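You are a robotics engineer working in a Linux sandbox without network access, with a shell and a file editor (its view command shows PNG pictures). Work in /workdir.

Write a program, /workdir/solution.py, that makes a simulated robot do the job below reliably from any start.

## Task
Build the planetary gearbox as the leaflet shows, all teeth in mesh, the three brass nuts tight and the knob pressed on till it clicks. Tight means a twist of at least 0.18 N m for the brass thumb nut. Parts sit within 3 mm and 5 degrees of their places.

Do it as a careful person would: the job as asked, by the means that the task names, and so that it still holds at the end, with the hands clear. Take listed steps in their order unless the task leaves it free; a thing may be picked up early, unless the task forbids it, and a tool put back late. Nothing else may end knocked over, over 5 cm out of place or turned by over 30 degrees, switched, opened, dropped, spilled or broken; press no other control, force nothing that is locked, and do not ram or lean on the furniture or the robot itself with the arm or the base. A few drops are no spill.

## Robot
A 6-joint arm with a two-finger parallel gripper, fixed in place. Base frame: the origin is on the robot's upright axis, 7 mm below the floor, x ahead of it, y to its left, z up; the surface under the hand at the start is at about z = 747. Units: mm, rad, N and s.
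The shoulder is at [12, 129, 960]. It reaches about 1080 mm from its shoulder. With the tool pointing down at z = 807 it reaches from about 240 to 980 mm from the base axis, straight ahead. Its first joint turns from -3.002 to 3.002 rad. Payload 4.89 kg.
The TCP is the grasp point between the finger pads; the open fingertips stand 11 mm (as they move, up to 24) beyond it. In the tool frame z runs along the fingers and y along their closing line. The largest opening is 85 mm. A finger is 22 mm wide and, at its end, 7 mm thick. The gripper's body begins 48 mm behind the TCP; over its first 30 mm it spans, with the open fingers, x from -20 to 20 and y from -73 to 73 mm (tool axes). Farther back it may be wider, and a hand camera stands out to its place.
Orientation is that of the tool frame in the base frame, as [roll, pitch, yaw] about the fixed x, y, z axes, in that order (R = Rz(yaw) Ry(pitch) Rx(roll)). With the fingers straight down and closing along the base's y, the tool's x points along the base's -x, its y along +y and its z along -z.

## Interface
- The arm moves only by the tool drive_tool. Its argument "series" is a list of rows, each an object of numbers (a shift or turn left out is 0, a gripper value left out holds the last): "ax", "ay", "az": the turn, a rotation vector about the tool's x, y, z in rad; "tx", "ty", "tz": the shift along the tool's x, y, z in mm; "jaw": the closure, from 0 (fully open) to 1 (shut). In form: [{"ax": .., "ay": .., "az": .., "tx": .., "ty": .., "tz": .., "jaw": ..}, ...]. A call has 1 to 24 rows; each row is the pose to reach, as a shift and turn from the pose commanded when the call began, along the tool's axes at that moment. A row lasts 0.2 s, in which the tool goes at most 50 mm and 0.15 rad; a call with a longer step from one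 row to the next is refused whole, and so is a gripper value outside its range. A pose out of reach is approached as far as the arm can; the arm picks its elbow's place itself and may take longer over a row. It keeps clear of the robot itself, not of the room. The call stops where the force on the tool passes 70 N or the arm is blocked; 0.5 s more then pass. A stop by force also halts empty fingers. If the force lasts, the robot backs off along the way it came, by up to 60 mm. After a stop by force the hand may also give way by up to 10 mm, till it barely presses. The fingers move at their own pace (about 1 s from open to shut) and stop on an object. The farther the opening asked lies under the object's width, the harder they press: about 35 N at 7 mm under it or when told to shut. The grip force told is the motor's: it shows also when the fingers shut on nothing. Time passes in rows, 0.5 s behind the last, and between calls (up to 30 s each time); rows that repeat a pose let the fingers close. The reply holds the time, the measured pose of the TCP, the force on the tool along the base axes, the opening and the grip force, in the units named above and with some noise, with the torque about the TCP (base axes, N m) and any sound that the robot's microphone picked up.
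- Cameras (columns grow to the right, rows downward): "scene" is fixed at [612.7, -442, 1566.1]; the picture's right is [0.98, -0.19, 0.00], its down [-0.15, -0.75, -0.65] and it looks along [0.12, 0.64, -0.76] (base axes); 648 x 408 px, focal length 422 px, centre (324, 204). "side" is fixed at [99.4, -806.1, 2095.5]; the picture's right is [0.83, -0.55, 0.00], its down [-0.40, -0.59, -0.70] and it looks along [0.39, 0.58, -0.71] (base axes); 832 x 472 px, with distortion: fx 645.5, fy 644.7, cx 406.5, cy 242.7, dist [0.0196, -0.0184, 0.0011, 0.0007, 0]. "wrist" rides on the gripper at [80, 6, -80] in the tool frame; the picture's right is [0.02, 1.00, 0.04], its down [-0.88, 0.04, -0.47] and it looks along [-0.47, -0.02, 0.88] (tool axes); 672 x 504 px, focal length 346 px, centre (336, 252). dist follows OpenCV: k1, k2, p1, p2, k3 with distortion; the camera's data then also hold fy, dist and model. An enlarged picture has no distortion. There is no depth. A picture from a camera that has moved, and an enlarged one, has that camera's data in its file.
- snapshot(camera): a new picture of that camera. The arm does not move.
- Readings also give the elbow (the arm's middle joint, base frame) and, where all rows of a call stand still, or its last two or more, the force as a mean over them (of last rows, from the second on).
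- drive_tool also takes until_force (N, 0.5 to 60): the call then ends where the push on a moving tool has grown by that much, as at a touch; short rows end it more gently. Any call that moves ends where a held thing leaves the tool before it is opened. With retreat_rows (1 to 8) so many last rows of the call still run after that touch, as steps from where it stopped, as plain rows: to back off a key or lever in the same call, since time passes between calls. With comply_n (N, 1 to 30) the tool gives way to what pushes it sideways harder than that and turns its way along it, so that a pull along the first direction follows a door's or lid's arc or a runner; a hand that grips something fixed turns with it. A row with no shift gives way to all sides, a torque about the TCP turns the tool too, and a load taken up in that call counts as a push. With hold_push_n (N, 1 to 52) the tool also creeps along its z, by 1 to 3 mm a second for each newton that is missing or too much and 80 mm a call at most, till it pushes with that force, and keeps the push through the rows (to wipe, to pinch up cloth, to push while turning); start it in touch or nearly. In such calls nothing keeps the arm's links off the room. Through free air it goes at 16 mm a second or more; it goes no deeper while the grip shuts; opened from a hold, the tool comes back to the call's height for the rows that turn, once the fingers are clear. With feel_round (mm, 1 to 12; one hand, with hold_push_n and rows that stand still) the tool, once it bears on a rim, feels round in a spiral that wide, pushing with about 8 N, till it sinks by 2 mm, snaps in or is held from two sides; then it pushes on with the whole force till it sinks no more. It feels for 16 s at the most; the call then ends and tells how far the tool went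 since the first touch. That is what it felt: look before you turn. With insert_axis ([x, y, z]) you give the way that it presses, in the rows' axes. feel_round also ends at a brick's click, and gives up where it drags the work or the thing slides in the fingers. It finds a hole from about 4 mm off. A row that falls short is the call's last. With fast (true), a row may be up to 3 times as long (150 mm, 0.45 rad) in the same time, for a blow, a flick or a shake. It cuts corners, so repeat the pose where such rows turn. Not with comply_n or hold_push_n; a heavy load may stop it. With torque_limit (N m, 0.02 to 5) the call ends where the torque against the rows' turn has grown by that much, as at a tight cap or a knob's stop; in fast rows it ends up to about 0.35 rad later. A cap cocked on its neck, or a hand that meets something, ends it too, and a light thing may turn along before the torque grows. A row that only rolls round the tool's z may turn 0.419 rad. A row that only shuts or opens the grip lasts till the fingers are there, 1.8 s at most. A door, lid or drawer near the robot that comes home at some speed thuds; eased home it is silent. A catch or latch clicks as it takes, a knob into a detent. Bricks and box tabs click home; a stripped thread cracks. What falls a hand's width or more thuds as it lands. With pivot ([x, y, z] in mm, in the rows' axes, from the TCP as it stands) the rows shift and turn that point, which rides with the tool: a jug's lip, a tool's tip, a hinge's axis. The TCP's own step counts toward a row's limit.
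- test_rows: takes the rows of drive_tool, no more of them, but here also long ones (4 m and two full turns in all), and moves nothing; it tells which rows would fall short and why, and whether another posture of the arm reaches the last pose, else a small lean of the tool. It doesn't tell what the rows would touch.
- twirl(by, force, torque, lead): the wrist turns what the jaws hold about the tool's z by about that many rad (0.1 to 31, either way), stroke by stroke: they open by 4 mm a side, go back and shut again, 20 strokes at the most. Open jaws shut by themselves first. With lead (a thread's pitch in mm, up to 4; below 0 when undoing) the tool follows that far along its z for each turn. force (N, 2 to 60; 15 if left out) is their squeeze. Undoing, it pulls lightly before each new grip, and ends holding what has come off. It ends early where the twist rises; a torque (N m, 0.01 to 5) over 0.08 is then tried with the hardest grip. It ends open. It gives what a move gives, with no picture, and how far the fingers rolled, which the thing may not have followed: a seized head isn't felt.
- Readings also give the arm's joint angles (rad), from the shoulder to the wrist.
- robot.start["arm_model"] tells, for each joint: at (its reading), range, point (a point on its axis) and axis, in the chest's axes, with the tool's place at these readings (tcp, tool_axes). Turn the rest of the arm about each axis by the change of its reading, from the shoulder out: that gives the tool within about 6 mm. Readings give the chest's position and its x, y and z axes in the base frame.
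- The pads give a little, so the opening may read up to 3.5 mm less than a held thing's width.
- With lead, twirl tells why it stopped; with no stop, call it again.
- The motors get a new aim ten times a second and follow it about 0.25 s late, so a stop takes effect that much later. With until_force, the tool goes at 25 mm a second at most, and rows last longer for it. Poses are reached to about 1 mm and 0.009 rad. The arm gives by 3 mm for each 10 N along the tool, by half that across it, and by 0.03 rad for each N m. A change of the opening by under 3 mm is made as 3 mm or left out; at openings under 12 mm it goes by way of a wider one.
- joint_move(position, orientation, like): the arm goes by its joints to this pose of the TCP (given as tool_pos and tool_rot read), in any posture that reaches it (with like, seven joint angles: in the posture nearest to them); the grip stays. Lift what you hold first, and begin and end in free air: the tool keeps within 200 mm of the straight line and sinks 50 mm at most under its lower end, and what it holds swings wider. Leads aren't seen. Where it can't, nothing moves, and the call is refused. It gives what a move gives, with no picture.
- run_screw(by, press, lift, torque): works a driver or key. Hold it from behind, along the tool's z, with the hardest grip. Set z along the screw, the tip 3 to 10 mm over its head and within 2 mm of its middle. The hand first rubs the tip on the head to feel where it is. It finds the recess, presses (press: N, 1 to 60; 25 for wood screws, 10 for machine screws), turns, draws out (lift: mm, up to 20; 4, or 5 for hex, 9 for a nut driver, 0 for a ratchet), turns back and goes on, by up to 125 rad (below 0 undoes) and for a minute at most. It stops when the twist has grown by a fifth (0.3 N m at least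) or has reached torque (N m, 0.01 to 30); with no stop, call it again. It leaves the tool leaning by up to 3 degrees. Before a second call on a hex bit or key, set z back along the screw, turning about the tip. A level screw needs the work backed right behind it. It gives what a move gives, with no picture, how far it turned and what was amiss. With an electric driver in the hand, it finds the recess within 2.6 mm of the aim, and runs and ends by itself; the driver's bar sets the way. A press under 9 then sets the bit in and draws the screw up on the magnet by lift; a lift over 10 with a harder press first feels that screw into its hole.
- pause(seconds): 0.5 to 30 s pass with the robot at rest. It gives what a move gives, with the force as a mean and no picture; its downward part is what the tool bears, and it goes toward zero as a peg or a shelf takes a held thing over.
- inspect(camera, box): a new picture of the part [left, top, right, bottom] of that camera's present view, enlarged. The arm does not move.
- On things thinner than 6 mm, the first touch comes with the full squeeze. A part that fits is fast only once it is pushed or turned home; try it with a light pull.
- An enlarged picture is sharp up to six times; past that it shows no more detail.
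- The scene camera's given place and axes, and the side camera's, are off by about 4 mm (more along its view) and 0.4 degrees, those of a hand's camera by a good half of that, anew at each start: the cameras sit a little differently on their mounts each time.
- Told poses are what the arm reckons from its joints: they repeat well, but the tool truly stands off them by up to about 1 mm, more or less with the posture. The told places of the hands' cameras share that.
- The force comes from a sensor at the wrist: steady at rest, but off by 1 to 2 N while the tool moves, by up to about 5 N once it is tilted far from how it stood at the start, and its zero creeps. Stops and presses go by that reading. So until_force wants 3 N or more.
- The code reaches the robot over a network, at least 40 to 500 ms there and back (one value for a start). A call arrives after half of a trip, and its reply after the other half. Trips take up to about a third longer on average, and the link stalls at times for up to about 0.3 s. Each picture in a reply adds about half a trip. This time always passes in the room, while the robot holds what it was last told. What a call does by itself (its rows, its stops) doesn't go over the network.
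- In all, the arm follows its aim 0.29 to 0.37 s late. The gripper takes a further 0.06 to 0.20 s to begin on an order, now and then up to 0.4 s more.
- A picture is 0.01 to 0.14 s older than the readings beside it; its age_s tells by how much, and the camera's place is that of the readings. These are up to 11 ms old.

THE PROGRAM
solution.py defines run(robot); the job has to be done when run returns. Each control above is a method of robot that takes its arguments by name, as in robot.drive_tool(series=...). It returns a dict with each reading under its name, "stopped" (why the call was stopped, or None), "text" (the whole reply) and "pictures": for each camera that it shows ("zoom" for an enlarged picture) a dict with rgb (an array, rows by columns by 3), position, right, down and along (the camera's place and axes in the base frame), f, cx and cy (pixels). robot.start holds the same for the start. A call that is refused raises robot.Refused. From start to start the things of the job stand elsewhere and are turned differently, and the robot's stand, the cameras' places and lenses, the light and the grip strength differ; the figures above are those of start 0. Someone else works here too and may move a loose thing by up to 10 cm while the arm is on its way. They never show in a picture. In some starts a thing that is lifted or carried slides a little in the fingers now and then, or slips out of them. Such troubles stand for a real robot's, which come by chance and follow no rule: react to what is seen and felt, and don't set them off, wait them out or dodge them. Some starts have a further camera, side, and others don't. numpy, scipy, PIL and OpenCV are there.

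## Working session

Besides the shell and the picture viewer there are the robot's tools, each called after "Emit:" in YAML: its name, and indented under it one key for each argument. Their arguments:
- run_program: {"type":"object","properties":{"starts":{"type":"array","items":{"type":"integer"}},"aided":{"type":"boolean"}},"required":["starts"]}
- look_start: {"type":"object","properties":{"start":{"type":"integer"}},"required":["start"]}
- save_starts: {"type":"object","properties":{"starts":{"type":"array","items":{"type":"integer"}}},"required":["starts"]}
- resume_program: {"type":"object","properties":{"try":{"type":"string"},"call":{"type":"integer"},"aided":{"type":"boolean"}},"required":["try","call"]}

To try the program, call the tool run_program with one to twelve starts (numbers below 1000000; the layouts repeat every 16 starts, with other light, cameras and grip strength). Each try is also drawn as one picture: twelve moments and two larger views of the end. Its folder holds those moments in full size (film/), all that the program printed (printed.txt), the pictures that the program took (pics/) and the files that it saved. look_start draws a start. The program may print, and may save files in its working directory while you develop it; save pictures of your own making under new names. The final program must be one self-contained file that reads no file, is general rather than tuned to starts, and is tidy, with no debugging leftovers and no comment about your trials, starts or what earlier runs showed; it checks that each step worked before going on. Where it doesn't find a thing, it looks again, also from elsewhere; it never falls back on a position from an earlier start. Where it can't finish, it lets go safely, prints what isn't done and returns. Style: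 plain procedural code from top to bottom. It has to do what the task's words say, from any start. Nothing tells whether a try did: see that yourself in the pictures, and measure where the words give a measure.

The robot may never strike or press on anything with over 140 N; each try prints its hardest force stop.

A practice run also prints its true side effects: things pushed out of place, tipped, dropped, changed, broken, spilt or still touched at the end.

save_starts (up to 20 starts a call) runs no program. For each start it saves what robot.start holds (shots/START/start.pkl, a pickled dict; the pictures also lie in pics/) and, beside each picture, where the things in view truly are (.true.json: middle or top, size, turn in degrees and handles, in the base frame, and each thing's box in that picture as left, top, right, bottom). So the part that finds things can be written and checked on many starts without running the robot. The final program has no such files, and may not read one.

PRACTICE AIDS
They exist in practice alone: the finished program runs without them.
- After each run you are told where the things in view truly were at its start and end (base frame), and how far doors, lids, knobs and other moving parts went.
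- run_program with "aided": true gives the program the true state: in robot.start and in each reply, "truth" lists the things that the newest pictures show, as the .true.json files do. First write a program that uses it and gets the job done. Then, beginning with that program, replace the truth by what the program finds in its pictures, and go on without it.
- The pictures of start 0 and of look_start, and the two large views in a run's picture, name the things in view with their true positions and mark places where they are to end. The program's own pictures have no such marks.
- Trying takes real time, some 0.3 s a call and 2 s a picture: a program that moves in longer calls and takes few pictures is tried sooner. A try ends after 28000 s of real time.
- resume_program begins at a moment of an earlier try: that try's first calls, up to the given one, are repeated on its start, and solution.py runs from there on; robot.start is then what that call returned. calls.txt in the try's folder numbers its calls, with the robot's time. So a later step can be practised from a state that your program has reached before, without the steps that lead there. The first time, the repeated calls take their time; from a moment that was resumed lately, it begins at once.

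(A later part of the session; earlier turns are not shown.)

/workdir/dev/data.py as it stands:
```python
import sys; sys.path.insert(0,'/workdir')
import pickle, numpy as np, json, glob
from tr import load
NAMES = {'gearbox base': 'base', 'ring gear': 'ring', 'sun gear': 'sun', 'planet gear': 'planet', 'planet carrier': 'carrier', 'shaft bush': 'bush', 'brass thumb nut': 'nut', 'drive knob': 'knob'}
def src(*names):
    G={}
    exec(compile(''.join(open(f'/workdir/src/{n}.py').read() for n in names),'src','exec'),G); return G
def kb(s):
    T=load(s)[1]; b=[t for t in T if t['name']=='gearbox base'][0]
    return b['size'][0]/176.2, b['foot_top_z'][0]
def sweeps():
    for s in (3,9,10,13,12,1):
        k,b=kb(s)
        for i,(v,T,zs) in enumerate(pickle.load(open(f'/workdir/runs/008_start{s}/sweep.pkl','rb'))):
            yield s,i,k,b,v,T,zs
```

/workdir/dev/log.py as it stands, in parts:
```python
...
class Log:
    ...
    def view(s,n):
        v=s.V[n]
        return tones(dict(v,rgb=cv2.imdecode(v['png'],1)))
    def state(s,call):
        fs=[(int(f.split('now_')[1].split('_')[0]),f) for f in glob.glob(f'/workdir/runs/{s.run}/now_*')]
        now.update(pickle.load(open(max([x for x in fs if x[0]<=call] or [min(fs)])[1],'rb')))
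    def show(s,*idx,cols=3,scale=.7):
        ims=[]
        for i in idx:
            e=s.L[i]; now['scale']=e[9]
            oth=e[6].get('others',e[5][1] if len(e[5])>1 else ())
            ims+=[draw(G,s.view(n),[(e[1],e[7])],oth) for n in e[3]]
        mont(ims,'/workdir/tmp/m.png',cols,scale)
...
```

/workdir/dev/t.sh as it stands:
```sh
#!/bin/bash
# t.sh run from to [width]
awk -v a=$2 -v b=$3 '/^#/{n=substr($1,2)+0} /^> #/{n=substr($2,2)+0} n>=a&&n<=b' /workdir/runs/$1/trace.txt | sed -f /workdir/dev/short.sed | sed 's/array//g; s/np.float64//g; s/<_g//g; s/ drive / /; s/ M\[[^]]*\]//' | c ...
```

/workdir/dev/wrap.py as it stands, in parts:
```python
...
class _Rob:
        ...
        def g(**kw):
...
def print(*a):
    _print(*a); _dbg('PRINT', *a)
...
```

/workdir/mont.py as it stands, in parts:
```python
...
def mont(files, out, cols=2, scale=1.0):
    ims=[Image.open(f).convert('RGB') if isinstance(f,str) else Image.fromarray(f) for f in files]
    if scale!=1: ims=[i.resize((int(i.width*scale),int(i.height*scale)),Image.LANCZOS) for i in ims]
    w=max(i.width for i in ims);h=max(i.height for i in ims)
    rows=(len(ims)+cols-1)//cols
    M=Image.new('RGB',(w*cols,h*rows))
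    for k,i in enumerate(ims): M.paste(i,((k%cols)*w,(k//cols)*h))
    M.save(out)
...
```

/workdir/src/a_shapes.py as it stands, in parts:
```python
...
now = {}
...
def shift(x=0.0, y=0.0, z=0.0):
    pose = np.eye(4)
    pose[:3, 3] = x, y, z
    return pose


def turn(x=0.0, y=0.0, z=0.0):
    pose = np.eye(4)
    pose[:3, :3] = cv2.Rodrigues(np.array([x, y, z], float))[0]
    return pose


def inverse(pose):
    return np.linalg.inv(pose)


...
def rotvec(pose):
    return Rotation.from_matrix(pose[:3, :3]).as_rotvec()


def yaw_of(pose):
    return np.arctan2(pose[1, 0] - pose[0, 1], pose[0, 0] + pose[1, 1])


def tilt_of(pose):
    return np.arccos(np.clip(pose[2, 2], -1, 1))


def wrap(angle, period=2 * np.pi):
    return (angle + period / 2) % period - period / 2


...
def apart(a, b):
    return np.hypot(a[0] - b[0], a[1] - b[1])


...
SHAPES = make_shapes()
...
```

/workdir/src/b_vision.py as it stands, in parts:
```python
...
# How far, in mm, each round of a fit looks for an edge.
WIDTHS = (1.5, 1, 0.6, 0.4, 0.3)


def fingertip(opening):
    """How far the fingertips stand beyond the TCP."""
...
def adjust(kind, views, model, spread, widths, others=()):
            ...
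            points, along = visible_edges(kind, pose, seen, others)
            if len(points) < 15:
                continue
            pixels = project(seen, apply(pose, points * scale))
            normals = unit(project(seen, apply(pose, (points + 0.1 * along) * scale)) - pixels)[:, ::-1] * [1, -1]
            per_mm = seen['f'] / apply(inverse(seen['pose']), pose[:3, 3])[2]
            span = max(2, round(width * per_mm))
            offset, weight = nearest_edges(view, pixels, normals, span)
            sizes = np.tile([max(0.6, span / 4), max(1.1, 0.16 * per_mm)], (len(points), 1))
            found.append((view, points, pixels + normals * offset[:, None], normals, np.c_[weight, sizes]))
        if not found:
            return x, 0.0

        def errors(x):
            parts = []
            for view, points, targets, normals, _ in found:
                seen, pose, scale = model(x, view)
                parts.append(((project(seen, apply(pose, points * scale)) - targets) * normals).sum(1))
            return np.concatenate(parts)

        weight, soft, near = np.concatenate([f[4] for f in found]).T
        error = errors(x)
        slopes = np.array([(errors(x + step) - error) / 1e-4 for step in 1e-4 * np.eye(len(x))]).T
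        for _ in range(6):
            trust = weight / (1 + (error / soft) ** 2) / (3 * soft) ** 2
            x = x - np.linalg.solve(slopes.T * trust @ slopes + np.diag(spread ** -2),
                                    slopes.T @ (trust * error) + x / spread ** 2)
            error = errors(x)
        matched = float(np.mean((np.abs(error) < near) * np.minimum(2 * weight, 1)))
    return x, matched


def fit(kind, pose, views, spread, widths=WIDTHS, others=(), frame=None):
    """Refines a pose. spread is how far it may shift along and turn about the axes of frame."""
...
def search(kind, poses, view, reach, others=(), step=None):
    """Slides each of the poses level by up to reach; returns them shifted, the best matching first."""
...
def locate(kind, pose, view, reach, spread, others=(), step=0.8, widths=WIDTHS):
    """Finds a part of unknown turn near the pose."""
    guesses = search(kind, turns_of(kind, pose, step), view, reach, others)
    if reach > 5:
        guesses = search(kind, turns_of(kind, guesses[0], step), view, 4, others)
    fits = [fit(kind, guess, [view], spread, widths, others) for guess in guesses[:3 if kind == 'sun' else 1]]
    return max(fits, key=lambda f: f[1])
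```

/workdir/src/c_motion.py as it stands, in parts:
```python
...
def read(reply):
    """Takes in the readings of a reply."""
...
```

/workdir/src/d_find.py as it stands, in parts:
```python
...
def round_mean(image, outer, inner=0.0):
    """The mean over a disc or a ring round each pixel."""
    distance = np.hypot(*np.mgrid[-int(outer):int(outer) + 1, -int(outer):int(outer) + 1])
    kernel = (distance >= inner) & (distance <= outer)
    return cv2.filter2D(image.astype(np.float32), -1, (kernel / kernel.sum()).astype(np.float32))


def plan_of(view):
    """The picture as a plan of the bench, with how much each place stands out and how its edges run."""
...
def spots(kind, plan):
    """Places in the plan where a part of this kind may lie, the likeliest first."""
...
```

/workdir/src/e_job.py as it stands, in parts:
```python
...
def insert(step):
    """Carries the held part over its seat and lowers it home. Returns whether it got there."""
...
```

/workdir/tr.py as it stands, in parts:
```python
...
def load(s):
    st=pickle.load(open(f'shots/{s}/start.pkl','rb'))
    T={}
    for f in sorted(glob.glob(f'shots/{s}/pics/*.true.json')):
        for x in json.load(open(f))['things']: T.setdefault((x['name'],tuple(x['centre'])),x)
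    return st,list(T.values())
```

```bash
cd /workdir && cat > tmp/c.py <<'EOF'
import sys; sys.path.insert(0,'/workdir/dev')
from log import *
import time
for run in ('010_start33','010_start41','010_start32','010_start44','009_start13'):
    lg=Log(run); e=[e for e in lg.L if e[0]=='fit'][0]; view=lg.view(e[3][0]); ring=shift(6,-7)@e[2]@turn(z=.06); now['scale']=1
    t=time.time(); ray=ring[:3,3]-view['pose'][:3,3]
    guesses=search('ring',[shift(*(share*ray))@ring for share in sorted(np.arange(-0.14,0.141,0.007),key=abs)],view,25)[:3]
    print(run,[(g[2,3].round(1),)+(lambda r:(r[0][2,3].round(1),round(r[1],2)))(locate('ring',g,view,5,(10,10,20,.01,.01,.2))) for g in guesses],time.time()-t)
EOF
python3 tmp/c.py | sed 's/np.float64//g'; dev/t.sh 010_start34 198 236 150| grep -v "settle<"
```

```text
010_start33 [((757.7), (757.6), 0.92), ((759.2), (757.6), 0.91), ((756.1), (757.6), 0.92)] 0.8331930637359619
010_start41 [((727.8), (725.8), 0.95), ((724.7), (725.8), 0.95), ((723.1), (725.8), 0.95)] 0.8009130954742432
010_start32 [((745.1), (745.6), 0.28), ((727.9), (726.0), 0.37), ((735.7), (735.5), 0.94)] 0.8024396896362305
010_start44 [((746.8), (746.3), 0.94), ((745.2), (746.3), 0.94), ((748.4), (746.3), 0.94)] 0.8023500442504883
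009_start13 [((732.4), (731.9), 0.92), ((730.8), (731.9), 0.92), ((734.0), (731.9), 0.92)] 0.7775149345397949
#198 t296.5 travel<pick [646.1,94.9,790.5] F[-0.1,0.1,0.6] op33.2 g0.0  
  fit[232] nut pick [199] [646.18,94.2,746.85] yaw -0.60 tilt [0.0,-0.15] d [0.43,-0.41,0.49] m=0.98
#200 t297.7 go<pick [646.1,94.8,790.7] F[0.1,0.0,0.4] op33.2 g0.1  
#201 t299.2 go<pick [646.5,94.3,776.8] F[0.0,-0.1,0.5] op33.2 g0.0 {'until_force': 7} 
#202 t301.2 set_fingers<pick [646.5,94.3,776.9] F[0.1,0.0,0.6] op23.4 g85.8  
#203 t302.5 go<pick [646.3,94.3,796.1] F[0.0,-0.1,-0.8] op23.4 g85.9  
> #203 t302.5 pick nut [-0.4,0.09,-30.05] yaw -14.90 tilt [0.08,-0.35] op 23.4
  fit[234] nut check_hold [204] [645.66,94.13,766.52] yaw -0.41 tilt [0.56,-0.16] d [-0.31,-0.06,0.47] m=0.65
  fit[235] nut check_hold [204] [645.04,93.98,767.13] yaw -0.50 tilt [1.65,0.32] d [-1.28,-0.21,1.08] m=0.64
  fit[236] nut check_hold [204] [645.12,94.09,767.03] yaw -0.29 tilt [1.67,-0.26] d [-4.37,-0.8,4.98] m=0.63
  fit[237] nut check_hold [204] [645.2,94.12,766.93] yaw -0.26 tilt [1.64,-0.37] d [-7.45,-1.45,8.88] m=0.65
  fit[238] nut check_hold [204] [645.07,94.06,767.09] yaw -0.33 tilt [1.7,-0.13] d [0.66,0.36,2.77] m=0.61
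  fit[239] nut check_hold [204] [645.08,93.99,767.09] yaw -0.54 tilt [1.61,0.34] d [-4.25,-1.05,2.92] m=0.63
  fit[240] nut check_hold [204] [650.59,95.22,763.35] yaw 1.30 tilt [14.85,4.78] d [3.21,1.05,-1.87] m=0.40
  fit[241] nut check_hold [204] [646.58,93.85,771.41] yaw -2.72 tilt [-18.56,-2.49] d [-4.72,-1.78,6.52] m=0.50
> #204 t302.5 check_hold (True,'nut [-0.59,0.1,-29.77] yaw -14.71 tilt [0.35,-0.43] op 23.4')
#205 t306.5 travel<insert [809.4,112.9,851.9] F[-0.2,-0.1,-0.2] op23.4 g86.1  
  fit[243] base check_base [206] [770.44,106.64,745.71] yaw 8.57 tilt [0.07,-0.25] d [-0.21,-0.38,0.09] m=0.92
  fit[245] nut check_hold [207] [808.81,111.88,822.41] yaw 8.32 tilt [0.41,0.39] d [-0.36,-0.74,0.28] m=0.65
  fit[246] nut check_hold [207] [808.52,111.61,822.73] yaw 7.96 tilt [0.72,1.47] d [-0.64,-0.32,0.6] m=0.83
  fit[247] nut check_hold [207] [808.58,111.61,822.67] yaw 7.92 tilt [0.65,1.51] d [-3.78,-1.69,4.54] m=0.84
  fit[248] nut check_hold [207] [808.59,111.73,822.56] yaw 8.14 tilt [1.03,0.96] d [-7.67,-2.26,8.43] m=0.76
  fit[249] nut check_hold [207] [808.53,111.61,822.71] yaw 7.97 tilt [0.72,1.48] d [1.12,0.44,2.29] m=0.84
  fit[250] nut check_hold [207] [808.56,111.61,822.69] yaw 7.92 tilt [0.65,1.51] d [-3.82,-1.77,2.47] m=0.83
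  fit[251] nut check_hold [207] [813.12,113.36,817.85] yaw 8.14 tilt [19.03,8.33] d [2.9,0.97,-3.47] m=0.35
  fit[252] nut check_hold [207] [814.51,114.3,820.71] yaw 8.00 tilt [-23.72,-9.8] d [0.32,-0.0,-0.18] m=0.44
> #207 t306.5 check_hold (True,'nut [-1.57,-0.6,-29.17] yaw -15.04 tilt [1.75,0.58] op 23.4')
#208 t309.8 go<insert [809.0,113.3,835.9] F[0.0,0.0,0.3] op23.4 g86.2 {'until_force': 8} 
#210 t312.6 go<press [809.2,112.4,832.2] F[-0.5,-0.3,0.8] op23.4 g85.3 {'until_force': 6} stopped in row 4 TOUCH
> #210 t312.6 press (6,([-0.24,-0.97,10.71]),False)
#211 t317.7 wiggle<insert [809.0,112.4,829.0] F[-6.7,-4.3,8.0] op23.4 g85.6 {'hold_push_n': 8} 
> #211 t317.7 wiggle (0.8,([-0.44,-0.97, 7.51]))
#212 t319.3 go<press [809.0,112.4,829.0] F[-3.6,-2.8,3.7] op23.4 g85.5 {'until_force': 14} stopped in row 5 TOUCH
> #212 t319.3 press (14,([-0.44,-0.97, 7.51]),False)
#213 t324.4 wiggle<insert [809.4,113.3,829.0] F[-4.7,-4.9,7.0] op23.4 g85.4 {'hold_push_n': 8} 
> #213 t324.4 wiggle (1.6,([-0.04,-0.07, 7.51]))
#214 t325.9 go<press [809.4,113.3,829.0] F[-3.6,-2.4,3.7] op23.4 g85.0 {'until_force': 14} stopped in row 4 TOUCH
> #214 t325.9 press (14,([-0.04,-0.07, 7.51]),False)
#215 t327.2 go<insert [809.9,115.3,829.2] F[-1.5,-1.7,-14.2] op23.4 g85.6  
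  fit[254] base check_base [216] [772.2,109.58,746.46] yaw 9.42 tilt [-0.13,-0.28] d [1.54,2.55,0.83] m=0.81
  fit[256] nut check_hold [217] [810.4,115.25,800.27] yaw 8.72 tilt [-0.08,-0.05] d [0.97,0.53,0.28] m=0.85
> #217 t327.2 check_hold (True,'nut [-0.46,-0.5,-28.92] yaw -15.04 tilt [1.69,0.48] op 23.4')
#218 t329.2 go<insert [810.1,115.7,836.8] F[-1.1,-0.3,-15.8] op23.4 g86.0 {'until_force': 8} 
#221 t333.2 go<press [809.8,115.8,833.2] F[0.0,-0.1,1.0] op23.4 g85.8 {'until_force': 6} stopped in row 4 TOUCH
> #221 t333.2 press (6,([-0.13,-0.19,11.99]),False)
#222 t338.4 wiggle<insert [811.2,116.2,832.9] F[0.4,-1.8,7.5] op23.4 g86.0 {'hold_push_n': 8} 
> #222 t338.4 wiggle (0.8,([ 1.27, 0.21,11.69]))
#223 t339.9 go<press [810.7,116.2,832.8] F[-0.2,-0.4,1.1] op23.4 g85.9 {'until_force': 14} stopped in row 4 TOUCH
> #223 t339.9 press (14,([ 0.77, 0.21,11.59]),False)
#224 t345.0 wiggle<insert [813.3,116.7,829.1] F[5.7,2.1,5.6] op23.4 g85.8 {'hold_push_n': 8} 
> #224 t345.0 wiggle (1.6,([3.37,0.71,7.89]))
#225 t346.6 go<press [813.1,116.6,829.1] F[1.1,2.5,1.0] op23.4 g85.7 {'until_force': 14} stopped in row 5 TOUCH
> #225 t346.6 press (14,([3.17,0.61,7.89]),False)
#226 t347.9 go<insert [808.1,115.3,836.3] F[0.1,-0.2,-0.4] op23.4 g85.7  
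  fit[258] base check_base [227] [769.38,109.81,745.85] yaw 9.03 tilt [0.06,-0.24] d [-2.82,0.23,0.22] m=0.82
  fit[260] nut check_hold [228] [807.18,115.28,806.69] yaw 9.60 tilt [1.67,0.54] d [-0.98,0.1,-0.68] m=0.69
  fit[261] nut check_hold [228] [807.06,115.23,806.8] yaw 9.57 tilt [1.84,0.61] d [0.3,0.05,-0.57] m=0.70
  fit[262] nut check_hold [228] [807.17,115.25,806.67] yaw 9.53 tilt [1.73,0.7] d [-2.77,-1.4,3.3] m=0.70
  fit[263] nut check_hold [228] [807.23,115.27,806.61] yaw 9.52 tilt [1.7,0.7] d [-5.91,-2.85,7.23] m=0.70
  fit[264] nut check_hold [228] [807.08,115.23,806.78] yaw 9.57 tilt [1.83,0.62] d [1.91,0.75,1.17] m=0.70
  fit[265] nut check_hold [228] [807.13,115.25,806.73] yaw 9.57 tilt [1.78,0.62] d [-4.42,-2.11,1.25] m=0.70
  fit[266] nut check_hold [228] [812.01,117.54,801.66] yaw 9.94 tilt [19.26,8.04] d [3.83,1.84,-4.74] m=0.37
  fit[267] nut check_hold [228] [818.59,119.72,807.17] yaw 8.27 tilt [-22.49,-10.37] d [-0.51,-0.26,1.05] m=0.45
> #228 t347.9 check_hold (True,'nut [-1.32,-0.01,-29.6] yaw -14.91 tilt [2.66,0.52] op 23.4')
#229 t350.5 go<insert [805.7,114.6,836.7] F[0.0,-0.2,-0.1] op23.4 g85.0 {'until_force': 8} 
#232 t354.8 go<press [807.9,115.4,828.8] F[0.3,-0.4,0.7] op23.4 g85.8 {'until_force': 6} stopped in row 5 TOUCH
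> #232 t354.8 press (6,([ 0.22,-0.23, 6.89]),False)
> #232 t354.8 insert ((('nut',0),),True)
#233 t356.1 set_fingers<tighten [807.9,115.4,828.9] F[0.1,-0.1,0.4] op30.1 g0.1  
#234 t357.3 go<tighten [807.4,116.5,830.2] F[0.0,-0.4,0.4] op30.1 g0.1  
```

```bash
cd /workdir && python3 -c "
import sys; sys.path.insert(0,'dev')
from log import *
lg=Log('010_start34'); lg.show(234,247,256,232,cols=2,scale=1)
"; dev/t.sh 010_start34 267 300 150| grep -v "recognise \["; grep "recognise ('nut" runs/010_start34/trace.txt | head -12 | cut -c1-150
```

```text
#267 t746.1 go<withdraw<mount [746.1,140.0,846.5] F[-0.5,-0.2,-0.1] op34.6 g0.0  
#268 t747.6 travel<hover<check_work [745.9,140.1,856.3] F[0.2,-0.2,0.5] op85.0 g0.1  
  fit[281] nut check_work [269] [745.48,139.96,792.7] yaw -39.86 tilt [0.24,-0.07] d [-0.1,0.08,0.42] m=0.98
> #269 t747.6 check_work (True,'[0.29,0.79,0.42] yaw -168.30 tilt [-0.2,-0.14]')
SNAP 269 nut1
> #269 t747.6 mount ((('nut',1),),True,None)
#270 t751.0 travel<hover<find [1038.0,-75.5,861.4] F[0.0,-0.5,0.9] op85.0 g0.2  
  fit[283] nut find [271] [1079.0,-77.22,746.52] yaw 1.57 tilt [4.46,5.18] d [0.44,0.02,0.01] m=0.01
#272 t754.5 travel<hover<find [1029.0,-134.6,871.6] F[-0.3,1.1,0.0] op85.0 g0.1  
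  fit[285] nut find [271,273] [1078.66,-77.98,746.46] yaw 9.75 tilt [7.11,6.57] d [-0.34,-0.76,-0.06] m=0.10
> #273 t754.5 recognise ('nut',([1081., -78., 761.]),2,False)
#274 t759.1 travel<hover<viewpoints [1023.8,-74.3,916.5] F[0.5,-0.9,1.0] op85.0 g0.1  
> #276 t759.1 recognise ('nut',([1234., 169., 761.]),1,False)
> #277 t759.1 recognise ('nut',([1213., 113., 761.]),1,False)
> #278 t759.1 recognise ('nut',([1290., 148., 761.]),1,False)
> #279 t759.1 recognise ('nut',([1164., -65., 761.]),1,False)
> #280 t759.1 recognise ('nut',([1077.,-154., 761.]),1,False)
#281 t767.4 travel<hover<viewpoints [966.2,-69.3,1076.5] F[0.8,-0.1,1.0] op85.0 g0.3  
> #283 t767.4 recognise ('nut',([1253.,  25., 761.]),1,False)
> #284 t767.4 recognise ('nut',([1481., -83., 761.]),1,'[1501.23,-83.97,759.34] yaw 89.03 tilt [0.35,57.24] FLIP')
> #284 t767.4 find_missing ((([1080.909, -78.293, 760.731]),),[])
#285 t773.1 travel<hover<find [1093.3,-55.5,861.4] F[-0.2,-0.4,2.5] op85.0 g0.1  
  fit[399] nut find [286] [1486.83,-82.8,759.31] yaw 82.67 tilt [0.03,57.25] FLIP d [-0.04,0.81,-0.03] m=0.21
#287 t776.5 travel<hover<find [1040.3,-93.8,871.7] F[0.1,0.7,-0.1] op85.0 g0.0  
  fit[401] nut find [286,288] [1486.51,-83.08,758.42] yaw 85.22 tilt [1.19,57.26] FLIP d [-0.32,-0.28,-0.89] m=0.28
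> #288 t776.5 recognise ('nut',([1501., -76., 762.]),2,False)
#289 t781.1 travel<hover<viewpoints [1089.8,-54.8,916.0] F[0.0,-1.0,1.3] op85.0 g0.0  
> #291 t781.1 recognise ('nut',([1413., 169., 761.]),1,False)
> #292 t781.1 recognise ('nut',([1300., 124., 761.]),1,False)
> #293 t781.1 recognise ('nut',([1333., 194., 761.]),1,False)
> #294 t781.1 recognise ('nut',([1233., -79., 761.]),1,False)
> #295 t781.1 recognise ('nut',([1218.,-299., 761.]),1,False)
#296 t789.7 travel<hover<viewpoints [1054.4,-52.8,1075.8] F[0.7,-0.5,1.2] op85.0 g0.1  
> #298 t789.7 recognise ('nut',([1740.,-268., 761.]),1,'[1751.33,-277.59,746.32] yaw -0.71 tilt [0.03,0.01]')
> #298 t789.7 find_missing ((([1501.273, -76.325, 761.557]),),[])
#299 t794.2 travel<hover<find [1079.7,-167.8,860.9] F[0.6,-0.4,1.6] op85.0 g0.0  
  fit[501] nut find [300] [1741.87,-278.22,746.26] yaw 1.88 tilt [0.03,0.01] d [-0.36,0.07,-0.06] m=0.09
> #20 t29.1 recognise ('nut', array([639., 295., 761.]), 1, '[640.48, 299.81, 746.0] yaw -0.41 tilt [0.07, -0.14]')
> #21 t29.1 recognise ('nut', array([643.,  95., 761.]), 1, '[644.54, 96.3, 746.07] yaw -0.52 tilt [0.0, -0.12]')
> #22 t29.1 recognise ('nut', array([ 841., -233.,  761.]), 1, False)
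> #23 t29.1 recognise ('nut', array([ 813., -433.,  761.]), 1, False)
> #26 t41.5 recognise ('nut', array([997., -58., 761.]), 1, False)
> #27 t41.5 recognise ('nut', array([949., -80., 761.]), 1, False)
> #30 t45.5 recognise ('nut', array([ 751., -874.,  761.]), 1, False)
> #31 t45.5 recognise ('nut', array([ 721., -801.,  761.]), 1, False)
> #32 t45.5 recognise ('nut', array([ 616., -882.,  761.]), 1, False)
> #33 t45.5 recognise ('nut', array([ 665., -354.,  761.]), 1, False)
> #34 t45.5 recognise ('nut', array([ 631., -375.,  761.]), 1, False)
> #38 t51.3 recognise ('nut', array([1266., -335.,  761.]), 1, False)
```

View /workdir/tmp/m.png

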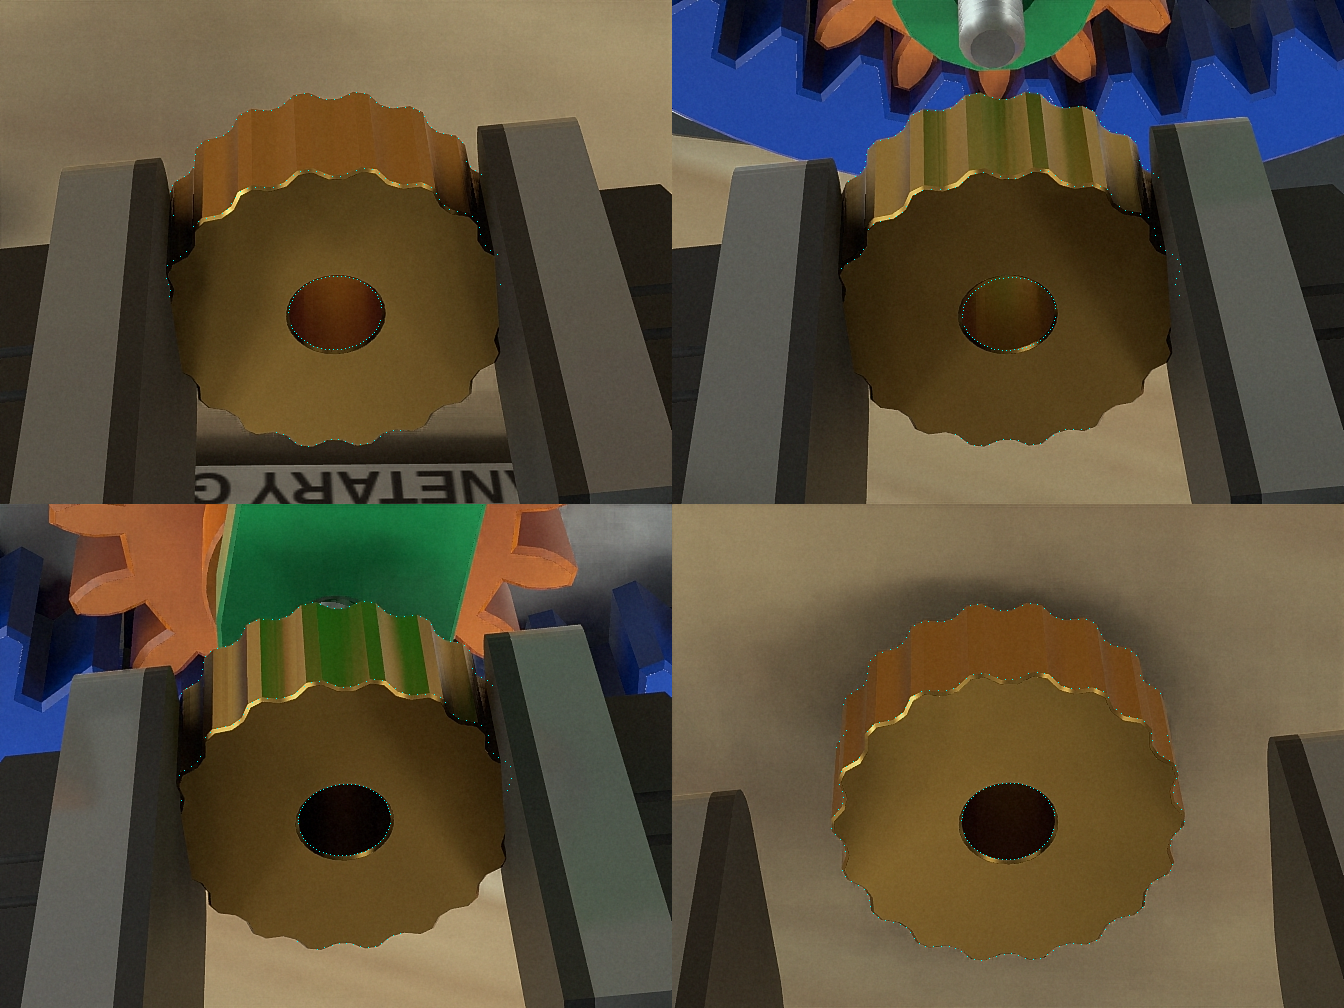

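```bash
cd /workdir && grep "recognise ('nut" runs/010_start34/trace.txt | grep -v False | head -3 | cut -c1-150; cat > tmp/w.py <<'EOF'
import sys; sys.path.insert(0,'/workdir/dev')
from log import *
def bare(plan):
    hue, depth, light = cv2.split(cv2.cvtColor(cv2.blur(plan['rgb'],(3,3)).astype(np.float32), cv2.COLOR_RGB2HSV))
    warm = plan['shown'] & (np.abs(wrap(hue - 35, 360)) < 40) & (light > 50)
    return warm & (depth > 0.62 * np.percentile(depth[warm], 70)) & (plan['odd'] < 0.65)
ims=[];tr=[];fa=[]
def do(s,v,show):
    pl=plan_of(v); B=bare(pl); TT=load(s)[1]
    if show: im=pl['rgb'].copy(); im[~B]=im[~B]//2+np.uint8([0,0,120]); im[~pl['shown']]=0; ims.append(im[100:540,100:540])
    for kind in ('nut','bush','planet','sun','knob'):
        r=SHAPES[kind]['radius']/1.5
        f=round_mean(B,r+18,r+4)/np.maximum(round_mean(pl['shown'],r+18,r+4),.01)
        for p in spots(kind,pl):
            if apart(p,[60,0])>1130 or apart(p,v['pose'][:3,3])>450: continue
            i=np.unravel_index(np.argmin(np.linalg.norm(pl['points']-p,axis=2)),f.shape)
            o=min(TT,key=lambda t:apart(p,t['centre']))
            if apart(p,o['centre'])<22:
                if NAMES.get(o['name'])==kind: tr.append(f[i])
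            elif p[0]>[t for t in TT if 'base' in t['name']][0]['centre'][0]+190: fa.append(f[i])
for s,i,k,b,v,T,zs in sweeps():
    now.update(scale=k,bench=b); do(s,v,i==2 and s in(3,1,13))
for s in (34,32,40,44):
    lg=Log(f'010_start{s}'); lg.state(0)
    for n,v in lg.V.items():
        if n<62 and v['f']<1.01*now['camera']['f']: do(s%16,lg.view(n),abs(v['tool'][1,3]-40)<5 and v['tool'][0,3]>800 and n>15)
print(np.sort(tr).round(2)[:25],len(tr)); print(np.sort(fa).round(2)[::-1][:40],len(fa))
mont(ims[:6],'tmp/m.png',3,.9)
EOF
python3 tmp/w.py
```

```text
> #20 t29.1 recognise ('nut', array([639., 295., 761.]), 1, '[640.48, 299.81, 746.0] yaw -0.41 tilt [0.07, -0.14]')
> #21 t29.1 recognise ('nut', array([643.,  95., 761.]), 1, '[644.54, 96.3, 746.07] yaw -0.52 tilt [0.0, -0.12]')
> #40 t51.3 recognise ('nut', array([1080.,  -80.,  761.]), 1, '[1080.32, -78.99, 746.51] yaw -5.03 tilt [4.45, 5.18]')
[0.67 0.7  0.73 0.73 0.75 0.76 0.78 0.79 0.8  0.81 0.82 0.82 0.82 0.82 0.83 0.83 0.84 0.85 0.85 0.85 0.89 0.9  0.9  0.91 0.91] 223
[ 0.98  0.66  0.17  0.15  0.13  0.12  0.12  0.09  0.09  0.09  0.08  0.08  0.07  0.05  0.04  0.04  0.04  0.03  0.03  0.02  0.    0.    0.    0.    0.    0.   -0.   -0.  ] 28
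```

View /workdir/tmp/m.png

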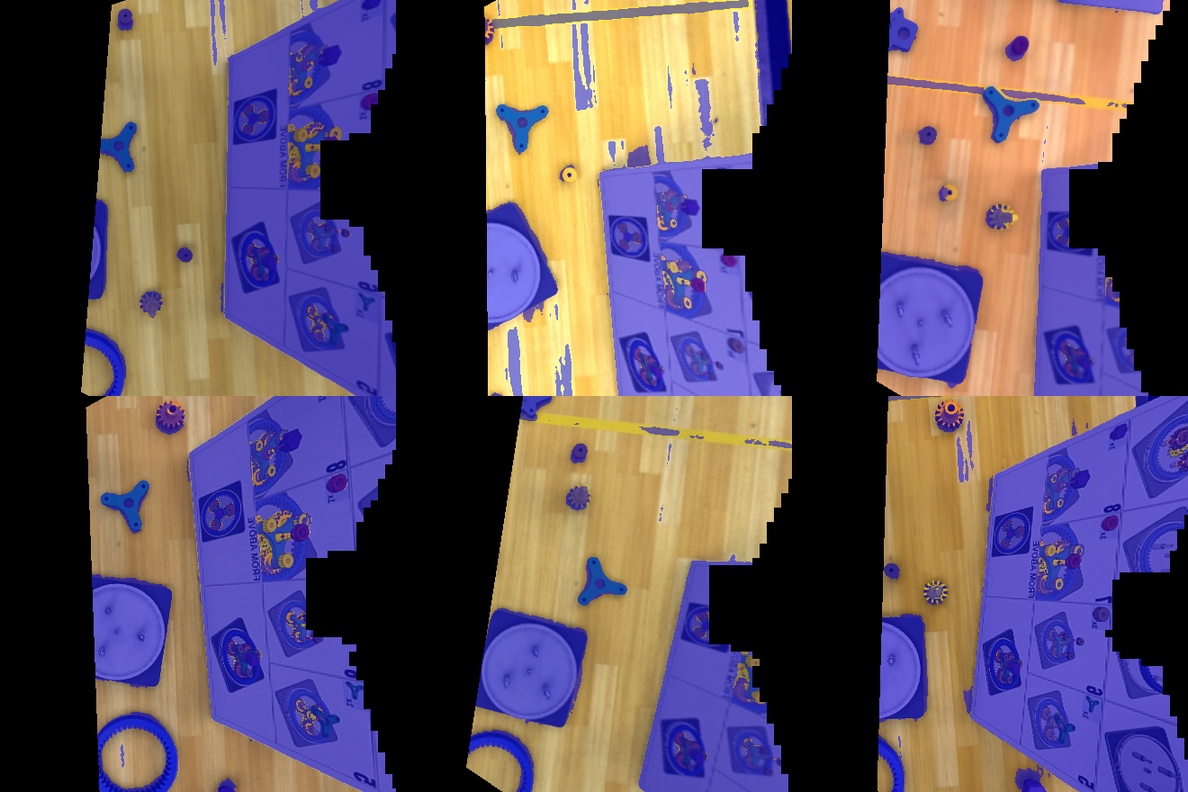

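```bash
cd /workdir && python3 - <<'EOF'
p='/workdir/src/b_vision.py'; s=open(p).read()
s=s.replace("sizes = np.tile([max(0.6, span / 4), max(1.1, 0.16 * per_mm)], (len(points), 1))","sizes = np.tile([max(0.6, span / 4), max(0.5, EDGE_ERROR * per_mm)], (len(points), 1))")
s=s.replace("weight, soft, near =","weight, soft, noise =")
s=s.replace("/ (3 * soft) ** 2","/ (3.7 * noise) ** 2")
s=s.replace("(np.abs(error) < near)","(np.abs(error) < np.maximum(noise, 1.1))")
s=s.replace("WIDTHS = (1.5, 1, 0.6, 0.4, 0.3)\n","WIDTHS = (1.5, 1, 0.6, 0.4, 0.3)\n# How far, in mm, chamfers and shading may put an edge off.\nEDGE_ERROR = 0.18\n")
open(p,'w').write(s)
EOF
cat > tmp/h.py <<'EOF'
import sys; sys.path.insert(0,'/workdir/dev')
from log import *
LY=(5,5,.25,.003,.003,.2)
for run in sys.argv[1:]:
    lg=Log(run); lg.state(0); print(run); seenv=set(); hold=None; out=''
    T={}
    for l in open(f'/workdir/runs/{run}/trace.txt'):
        if l.startswith('#'): T[int(l.split()[0][1:])]=np.array(eval(l[l.index('['):l.index(']')+1]))
    for i,e in enumerate(lg.L):
        if e[0]!='fit' or e[3][0] in seenv: continue
        kind,n=e[1],e[3][0]
        if e[10]=='pick':
            if out: print(out)
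            seenv.add(n); v=lg.view(n); hold=None; out=''
            if e[8]<.45 or tilt_of(e[2])>.1: continue
            p,m=fit(kind,shift(*e[2][:2,3],now['bench'])@turn(z=yaw_of(e[2])),[v],LY)
            seen0=e[7]; out=f'{kind[:4]} z{p[2,3]-now["bench"]:+.1f} m{m:.2f}'; hold='new'
        elif e[10]=='check_hold' and hold is not None:
            seenv.add(n); v=lg.view(n)
            if isinstance(hold,str): hold=inverse(v['tool'])@e[2]@inverse(seen0)@p
            q,m=fit(kind,v['tool']@hold,[v],(1,1,.15,.003,.005,.1),frame=v['tool']@shift(z=20))
            h=inverse(v['tool'])@q; old=inverse(v['tool'])@e[7]
            out+=f" | dx{(h-hold)[0,3]:+.2f} y{h[1,3]:+.2f} dz{(h-hold)[2,3]:+.2f} m{m:.2f} (old dx{(old-hold)[0,3]:+.1f})"
    print(out)
EOF
python3 tmp/h.py 010_start34 010_start40 010_start44 010_start32 | sed 's/0\././g'
```

```text
010_start34
ring z+.4 m.97 | dx+.04 y-65.06 dz-.10 m.95 (old dx+.1) | dx-.11 y-64.84 dz+.29 m.96 (old dx-.1)
sun z-.1 m.92 | dx-.34 y-.26 dz-.02 m.93 (old dx-.2) | dx-.59 y-.32 dz-.02 m.93 (old dx-.4)
plan z+.1 m.97 | dx-.35 y-.39 dz-.03 m.88 (old dx+.0) | dx-.71 y-.11 dz-.03 m.92 (old dx-.4)
plan z+.1 m.97 | dx+.39 y-.02 dz-.01 m.93 (old dx+.8) | dx+.85 y-.47 dz+.00 m.94 (old dx+1.1)
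plan z+.0 m.97 | dx-.18 y-.24 dz-.03 m.90 (old dx+.3) | dx-.77 y-.41 dz-.03 m.89 (old dx-.3)
carr z+.3 m.98
carr z+.3 m.97 | dx+.21 y-1.05 dz-.08 m.96 (old dx+.3) | dx-.17 y-.65 dz-.25 m.80 (old dx+.1)
nut z+.1 m.98 | dx-.15 y-.03 dz-.02 m.84 (old dx+.7) | dx+.13 y-.52 dz-.01 m.77 (old dx+1.2) | dx-1.28 y-.34 dz-.03 m.72 (old dx+.4) | dx+.07 y+.15 dz+.00 m.90 (old dx+1.3)
nut z+.1 m.97 | dx+.20 y-.17 dz-.01 m.92 (old dx+.7) | dx+.34 y-.04 dz-.01 m.91 (old dx+.8)
010_start40
ring z-.3 m.96 | dx+.47 y-65.39 dz-.11 m.95 (old dx+.5) | dx+.25 y-65.05 dz+.01 m.95 (old dx+.2)
sun z-.1 m.90 | dx-.13 y-.03 dz+.00 m.88 (old dx-.2) | dx+.37 y-.38 dz+.02 m.85 (old dx+.1)
plan z-.1 m.97 | dx-.29 y+.12 dz+.00 m.93 (old dx-.3) | dx-.46 y+.24 dz-.01 m.93 (old dx-.4)
plan z-.0 m.97 | dx+.01 y+.08 dz+.00 m.91 (old dx+.0) | dx-.12 y-.29 dz-.01 m.91 (old dx-.1)
plan z-.1 m.97 | dx-.11 y-.07 dz+.01 m.89 (old dx-.2) | dx-.06 y-.15 dz-.02 m.93 (old dx+.1)
carr z-.3 m.97 | dx+.38 y+.32 dz+.08 m.95 (old dx+.3) | dx-.09 y+.37 dz-.05 m.88 (old dx-.1)
nut z-.0 m.97 | dx+.23 y+.41 dz+.02 m.88 (old dx+.3) | dx+.19 y-.07 dz+.02 m.84 (old dx+.6)
nut z-.0 m.97 | dx+.07 y+.06 dz+.01 m.85 (old dx+.0) | dx+1.48 y-.19 dz+.03 m.58 (old dx+.6)
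nut z-.0 m.97 | dx+.73 y-.01 dz+.03 m.86 (old dx+.5) | dx+.48 y-.42 dz+.01 m.88 (old dx+.5)
bush z+.1 m.91 | dx-.20 y+.37 dz-.03 m.87 (old dx+.1) | dx+.10 y+.43 dz-.02 m.90 (old dx+.4)
knob z-.2 m.94 | dx-.26 y+.17 dz+.04 m.87 (old dx-.6)
knob z-.1 m.86 | dx-.36 y+.09 dz+.04 m.89 (old dx-.5) | dx-.01 y+.20 dz+.04 m.90 (old dx-.2)
010_start44
ring z+.3 m.96 | dx-.36 y-7.41 dz-.04 m.96 (old dx-.4) | dx-.41 y-7.11 dz-.01 m.95 (old dx-.4)
sun z-.1 m.91 | dx-.32 y+.01 dz-.00 m.93 (old dx-.3) | dx-.03 y-.40 dz+.00 m.92 (old dx-.1)
plan z+.0 m.93 | dx+.15 y-.34 dz-.00 m.89 (old dx+.2)
plan z+.0 m.95 | dx-.07 y-.42 dz-.01 m.92 (old dx-.0) | dx-.31 y-.02 dz-.02 m.93 (old dx-.0)
plan z+.1 m.95 | dx-.39 y-.21 dz-.01 m.94 (old dx-.3)
plan z-.0 m.97 | dx+.20 y-.41 dz-.01 m.95 (old dx+.3) | dx-.01 y-.39 dz-.01 m.91 (old dx+.1)
plan z+.0 m.96 | dx-.25 y-.32 dz-.01 m.97 (old dx-.2) | dx-.25 y-.10 dz-.01 m.97 (old dx-.2)
carr z+.0 m.97 | dx+.17 y-.29 dz-.13 m.97 (old dx+.2) | dx+.27 y-.58 dz-.22 m.95 (old dx+.4)
nut z+.1 m.96 | dx+.12 y-.29 dz-.01 m.93 (old dx+.5) | dx+.35 y-.10 dz+.01 m.84 (old dx+.5)
010_start32
ring z-.2 m.91 | dx+.01 y-63.77 dz-.13 m.92 (old dx+.0) | dx+.14 y-63.51 dz+.13 m.93 (old dx+.1)
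sun z-.1 m.82 | dx+.16 y-.22 dz+.02 m.88 (old dx-.0) | dx+.06 y-.28 dz+.01 m.82 (old dx-.1)
plan z-.1 m.91 | dx+.26 y-.59 dz+.02 m.84 (old dx+.1)
plan z-.1 m.95 | dx-.32 y-.36 dz-.01 m.87 (old dx-.2) | dx-.17 y-.01 dz+.01 m.89 (old dx-.3)
plan z-.1 m.93 | dx-.14 y-.38 dz-.00 m.90 (old dx-.1) | dx-.12 y-.54 dz+.01 m.85 (old dx-.2)
plan z-.1 m.94 | dx+.12 y-.27 dz+.02 m.86 (old dx-.1) | dx+.37 y-.13 dz+.02 m.84 (old dx+.0)
carr z-.2 m.96 | dx+.19 y-.42 dz+.21 m.79 (old dx-.1)
carr z-.3 m.95 | dx-.13 y-.20 dz+.13 m.90 (old dx-.2) | dx+.01 y-.38 dz+.06 m.86 (old dx-.0)
nut z-.1 m.97 | dx-.24 y-.39 dz+.01 m.87 (old dx-.6) | dx-.19 y-.46 dz+.01 m.82 (old dx-.7)
nut z-.0 m.98 | dx+.40 y-.18 dz+.02 m.86 (old dx+.1) | dx+.65 y-.58 dz+.03 m.86 (old dx+.6)
nut z-.0 m.92 | dx-.12 y-.48 dz+.01 m.75 (old dx-.7) | dx-.20 y-.34 dz+.01 m.84 (old dx-.3)
bush z+.0 m.95 | dx-.05 y-.45 dz+.01 m.90 (old dx-.2) | dx+.59 y-.47 dz+.02 m.79 (old dx+.6)
knob z-.1 m.79 | dx+.05 y-.29 dz+.03 m.80 (old dx-.2) | dx+.44 y-.72 dz+.03 m.79 (old dx+.3)
```

```bash
cd /workdir && python3 -c "
import sys; sys.path.insert(0,'dev')
from log import *
lg=Log('010_start34'); lg.state(0); R=[]
for n,v in lg.V.items():
    d=inverse(now['mount'])@inverse(v['tool'])@v['told']; R.append(np.r_[d[:3,3],1000*rotvec(d)])
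R=np.array(R); print(R.mean(0),R.std(0),np.abs(R).max(0))
np.set_printoptions(precision=5)
for n in (19,20,21,22,23): v=lg.V[n]; print(v['told'][:3].ravel(),v['f'],v['centre'])
print(now['camera']['f'],now['camera']['centre'])
"; grep -c inspe runs/010_start34/trace.txt; tail -3 runs/010_start34/calls.txt | cut -c1-300
```

```text
[-0.14  0.2   0.02 -0.56  1.07  0.25] [0.16 0.16 0.18 1.3  0.86 0.74] [0.56 0.55 0.44 6.4  2.94 2.17]
[   0.0562    0.8965    0.4395  538.1       0.998    -0.0629    0.0009   26.7       0.0285    0.4386   -0.8982 1181.1   ] 2021.2 [1560.  534.]
[   0.0562    0.8965    0.4396  538.2       0.998    -0.063     0.0009   26.7       0.0285    0.4386   -0.8982 1181.1   ] 2021.2 [-912.  762.]
[   0.0562    0.8965    0.4395  538.1       0.998    -0.0629    0.0009   26.7       0.0285    0.4386   -0.8982 1181.1   ] 2021.2 [ 36. 696.]
[   0.0562    0.8965    0.4395  538.2       0.998    -0.063     0.0009   26.7       0.0285    0.4386   -0.8982 1181.1   ] 2021.2 [1362. -150.]
[   0.0562    0.8965    0.4395  538.2       0.998    -0.0629    0.0009   26.7       0.0285    0.4386   -0.8982 1181.1   ] 2021.2 [2016. -102.]
336.9 [336. 252.]
0
342 856.7 s inspect
343 858.0 s inspect
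344 860.5 s drive_tool
```

```bash
cd /workdir && python3 -c "
import sys; sys.path.insert(0,'dev')
from log import *
for run in ('010_start34','010_start40'):
  lg=Log(run); lg.state(0); R={}
  who={}
  for l in open(f'runs/{run}/trace.txt'):
    if l.startswith('#'): who[int(l.split()[0][1:])]=l.split()[3]
  for n,v in lg.V.items():
    d=inverse(v['tool'])@v['told']@inverse(now['mount'])
    if n-1 in who: R.setdefault(who[n-1][:22],[]).append(np.r_[d[:3,3],1000*rotvec(d)])
  for k,r in R.items():
    if len(r)>4: print(k,len(r),np.mean(r,0),np.std(r,0))
"; dev/t.sh 010_start40 72 79 150 | grep "^#"
```

```text
travel<hover<measure_b 6 [-0.19 -0.08 -0.01 -0.53 -0.96 -0.21] [0.14 0.11 0.23 0.83 1.89 0.52]
travel<hover<viewpoint 11 [-0.24 -0.24 -0.13 -0.71 -0.11  0.49] [0.19 0.15 0.17 0.65 0.58 0.58]
travel<hover<find 19 [-0.21 -0.05 -0.19 -0.87 -1.2   0.16] [0.18 0.17 0.2  0.62 1.2  0.97]
travel<pick<_g 9 [-0.25  0.04 -0.14 -1.04 -0.81 -0.68] [0.2  0.11 0.15 0.87 1.36 0.62]
go<pick<_g 8 [-0.16  0.02 -0.12 -1.2  -0.78 -0.52] [0.16 0.15 0.2  0.84 1.68 0.53]
travel<insert<_g 8 [-0.27 -0.07 -0.09 -1.19 -0.95 -0.76] [0.22 0.18 0.23 0.72 1.48 0.69]
travel<hover<check_wor 8 [-0.27  0.05 -0.2  -1.4  -1.17 -0.78] [0.09 0.14 0.18 0.35 0.22 0.5 ]
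travel<viewpoints<find 11 [ 0.01 -0.01 -0.35  1.14 -0.5   0.1 ] [0.2  0.17 0.2  0.81 0.62 0.58]
travel<hover<find 13 [-0.02  0.06 -0.26  1.25 -0.03  0.05] [0.15 0.14 0.14 0.62 0.52 0.52]
travel<pick<_g 12 [-0.05 -0.03 -0.25  1.35 -0.22  0.  ] [0.15 0.13 0.12 0.73 0.64 0.65]
go<pick<_g 12 [-0.04  0.03 -0.23  1.17 -0.37 -0.01] [0.18 0.14 0.14 0.69 0.64 0.7 ]
travel<insert<_g 11 [-0.03 -0.04 -0.3   1.1  -0.38  0.58] [0.1  0.24 0.13 0.54 0.76 0.35]
travel<hover<check_wor 11 [-0.05 -0.11 -0.31  1.45 -0.57  0.16] [0.12 0.14 0.15 0.53 0.56 0.61]
#72 t105.0 travel<insert [664.8,210.7,850.4] F[0.4,0.2,0.9] op15.6 g93.1  
#75 t108.3 go<insert [664.6,211.1,801.7] F[1.2,-0.6,1.0] op15.6 g92.4 {'until_force': 8} 
#76 t109.6 settle<insert [664.9,210.1,801.5] F[0.6,0.0,0.3] op15.6 g93.1  
#77 t110.9 go<press [665.0,210.2,797.9] F[0.8,-0.3,0.6] op15.6 g92.7 {'until_force': 6} stopped in row 4 TOUCH
#78 t116.0 wiggle<insert [665.2,210.5,794.0] F[-0.1,-0.6,7.1] op15.6 g92.1 {'hold_push_n': 8} 
#79 t117.2 go<press [665.2,210.4,794.0] F[-0.4,0.4,1.2] op15.6 g93.0 {'until_force': 14} stopped in row 3 TOUCH
```

```bash
cd /workdir && dev/t.sh 010_start44 143 151 150 | grep "^#"; dev/t.sh 010_start32 353 359 150 | grep "^#";  dev/t.sh 010_start32 331 335 150 | grep "^#"
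```

```text
#143 t212.5 go<insert [864.2,24.9,844.0] F[0.6,0.1,0.6] op22.4 g29.6 {'until_force': 8} 
#144 t213.9 settle<insert [865.0,25.4,843.9] F[0.3,-0.1,-0.7] op22.4 g30.2  
#145 t216.7 go<press [865.0,25.3,819.1] F[-0.4,-0.1,-0.6] op22.4 g30.1 {'until_force': 6} stopped in row 11 TOUCH
#146 t221.9 wiggle<insert [865.1,25.5,797.7] F[-2.4,0.5,8.2] op22.4 g30.3 {'hold_push_n': 8} 
#147 t223.4 go<press [865.6,25.3,794.7] F[-5.0,0.7,20.0] op22.4 g29.9 {'until_force': 14} 
#148 t225.6 set_fingers<let_go<mount [865.5,25.3,794.7] F[-0.1,0.1,0.0] op27.6 g0.0  
#149 t226.9 go<withdraw<let_go [865.5,25.0,836.3] F[-0.2,0.1,-0.4] op27.6 g0.1  
#150 t227.8 go<withdraw<mount [865.3,25.2,845.7] F[-0.4,0.7,-0.7] op27.6 g0.1  
#151 t230.5 travel<hover<check_work [865.4,25.0,850.8] F[0.0,0.0,-0.2] op84.8 g0.1  
#353 t1142.9 go<press [782.9,184.7,843.6] F[0.3,-0.4,-0.5] op36.0 g46.8 {'until_force': 6} stopped in row 5 TOUCH
#354 t1148.3 wiggle<insert [783.0,184.4,837.9] F[1.2,-1.1,5.9] op36.0 g46.8 {'hold_push_n': 8} 
#355 t1150.1 go<press [783.2,184.5,838.0] F[0.2,-0.8,1.1] op36.0 g46.8 {'until_force': 14} stopped in row 4 TOUCH
#356 t1153.2 go<press [783.4,184.5,837.9] F[-0.5,-0.5,2.8] op36.0 g47.1 {'until_force': 35} stopped in row 11 TOUCH
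#357 t1157.6 go<press [784.2,184.6,827.1] F[-4.5,0.2,43.5] op36.0 g46.9 {'until_force': 58} heard: snap
#358 t1160.0 set_fingers<let_go<mount [784.2,184.9,826.9] F[-0.5,1.3,-1.2] op41.2 g0.2  
#359 t1161.3 go<withdraw<let_go [782.5,185.1,824.0] F[0.9,1.3,2.3] op41.2 g0.0  
#331 t1104.4 go<press [784.9,186.0,822.1] F[0.1,-0.2,0.2] op24.4 g47.3 {'until_force': 6} stopped in row 11 TOUCH
#332 t1109.8 wiggle<insert [784.7,185.8,818.3] F[-2.6,-1.9,8.9] op24.4 g47.2 {'hold_push_n': 8} 
#333 t1111.5 go<press [784.6,185.8,818.3] F[-0.3,-1.1,2.6] op24.4 g46.6 {'until_force': 14} stopped in row 3 TOUCH
#334 t1113.1 set_fingers<let_go<mount [784.6,186.2,817.8] F[0.2,-0.2,0.2] op29.5 g0.1  
#335 t1114.5 go<withdraw<let_go [784.7,186.2,844.9] F[0.2,-0.2,-0.6] op30.0 g0.0  
```

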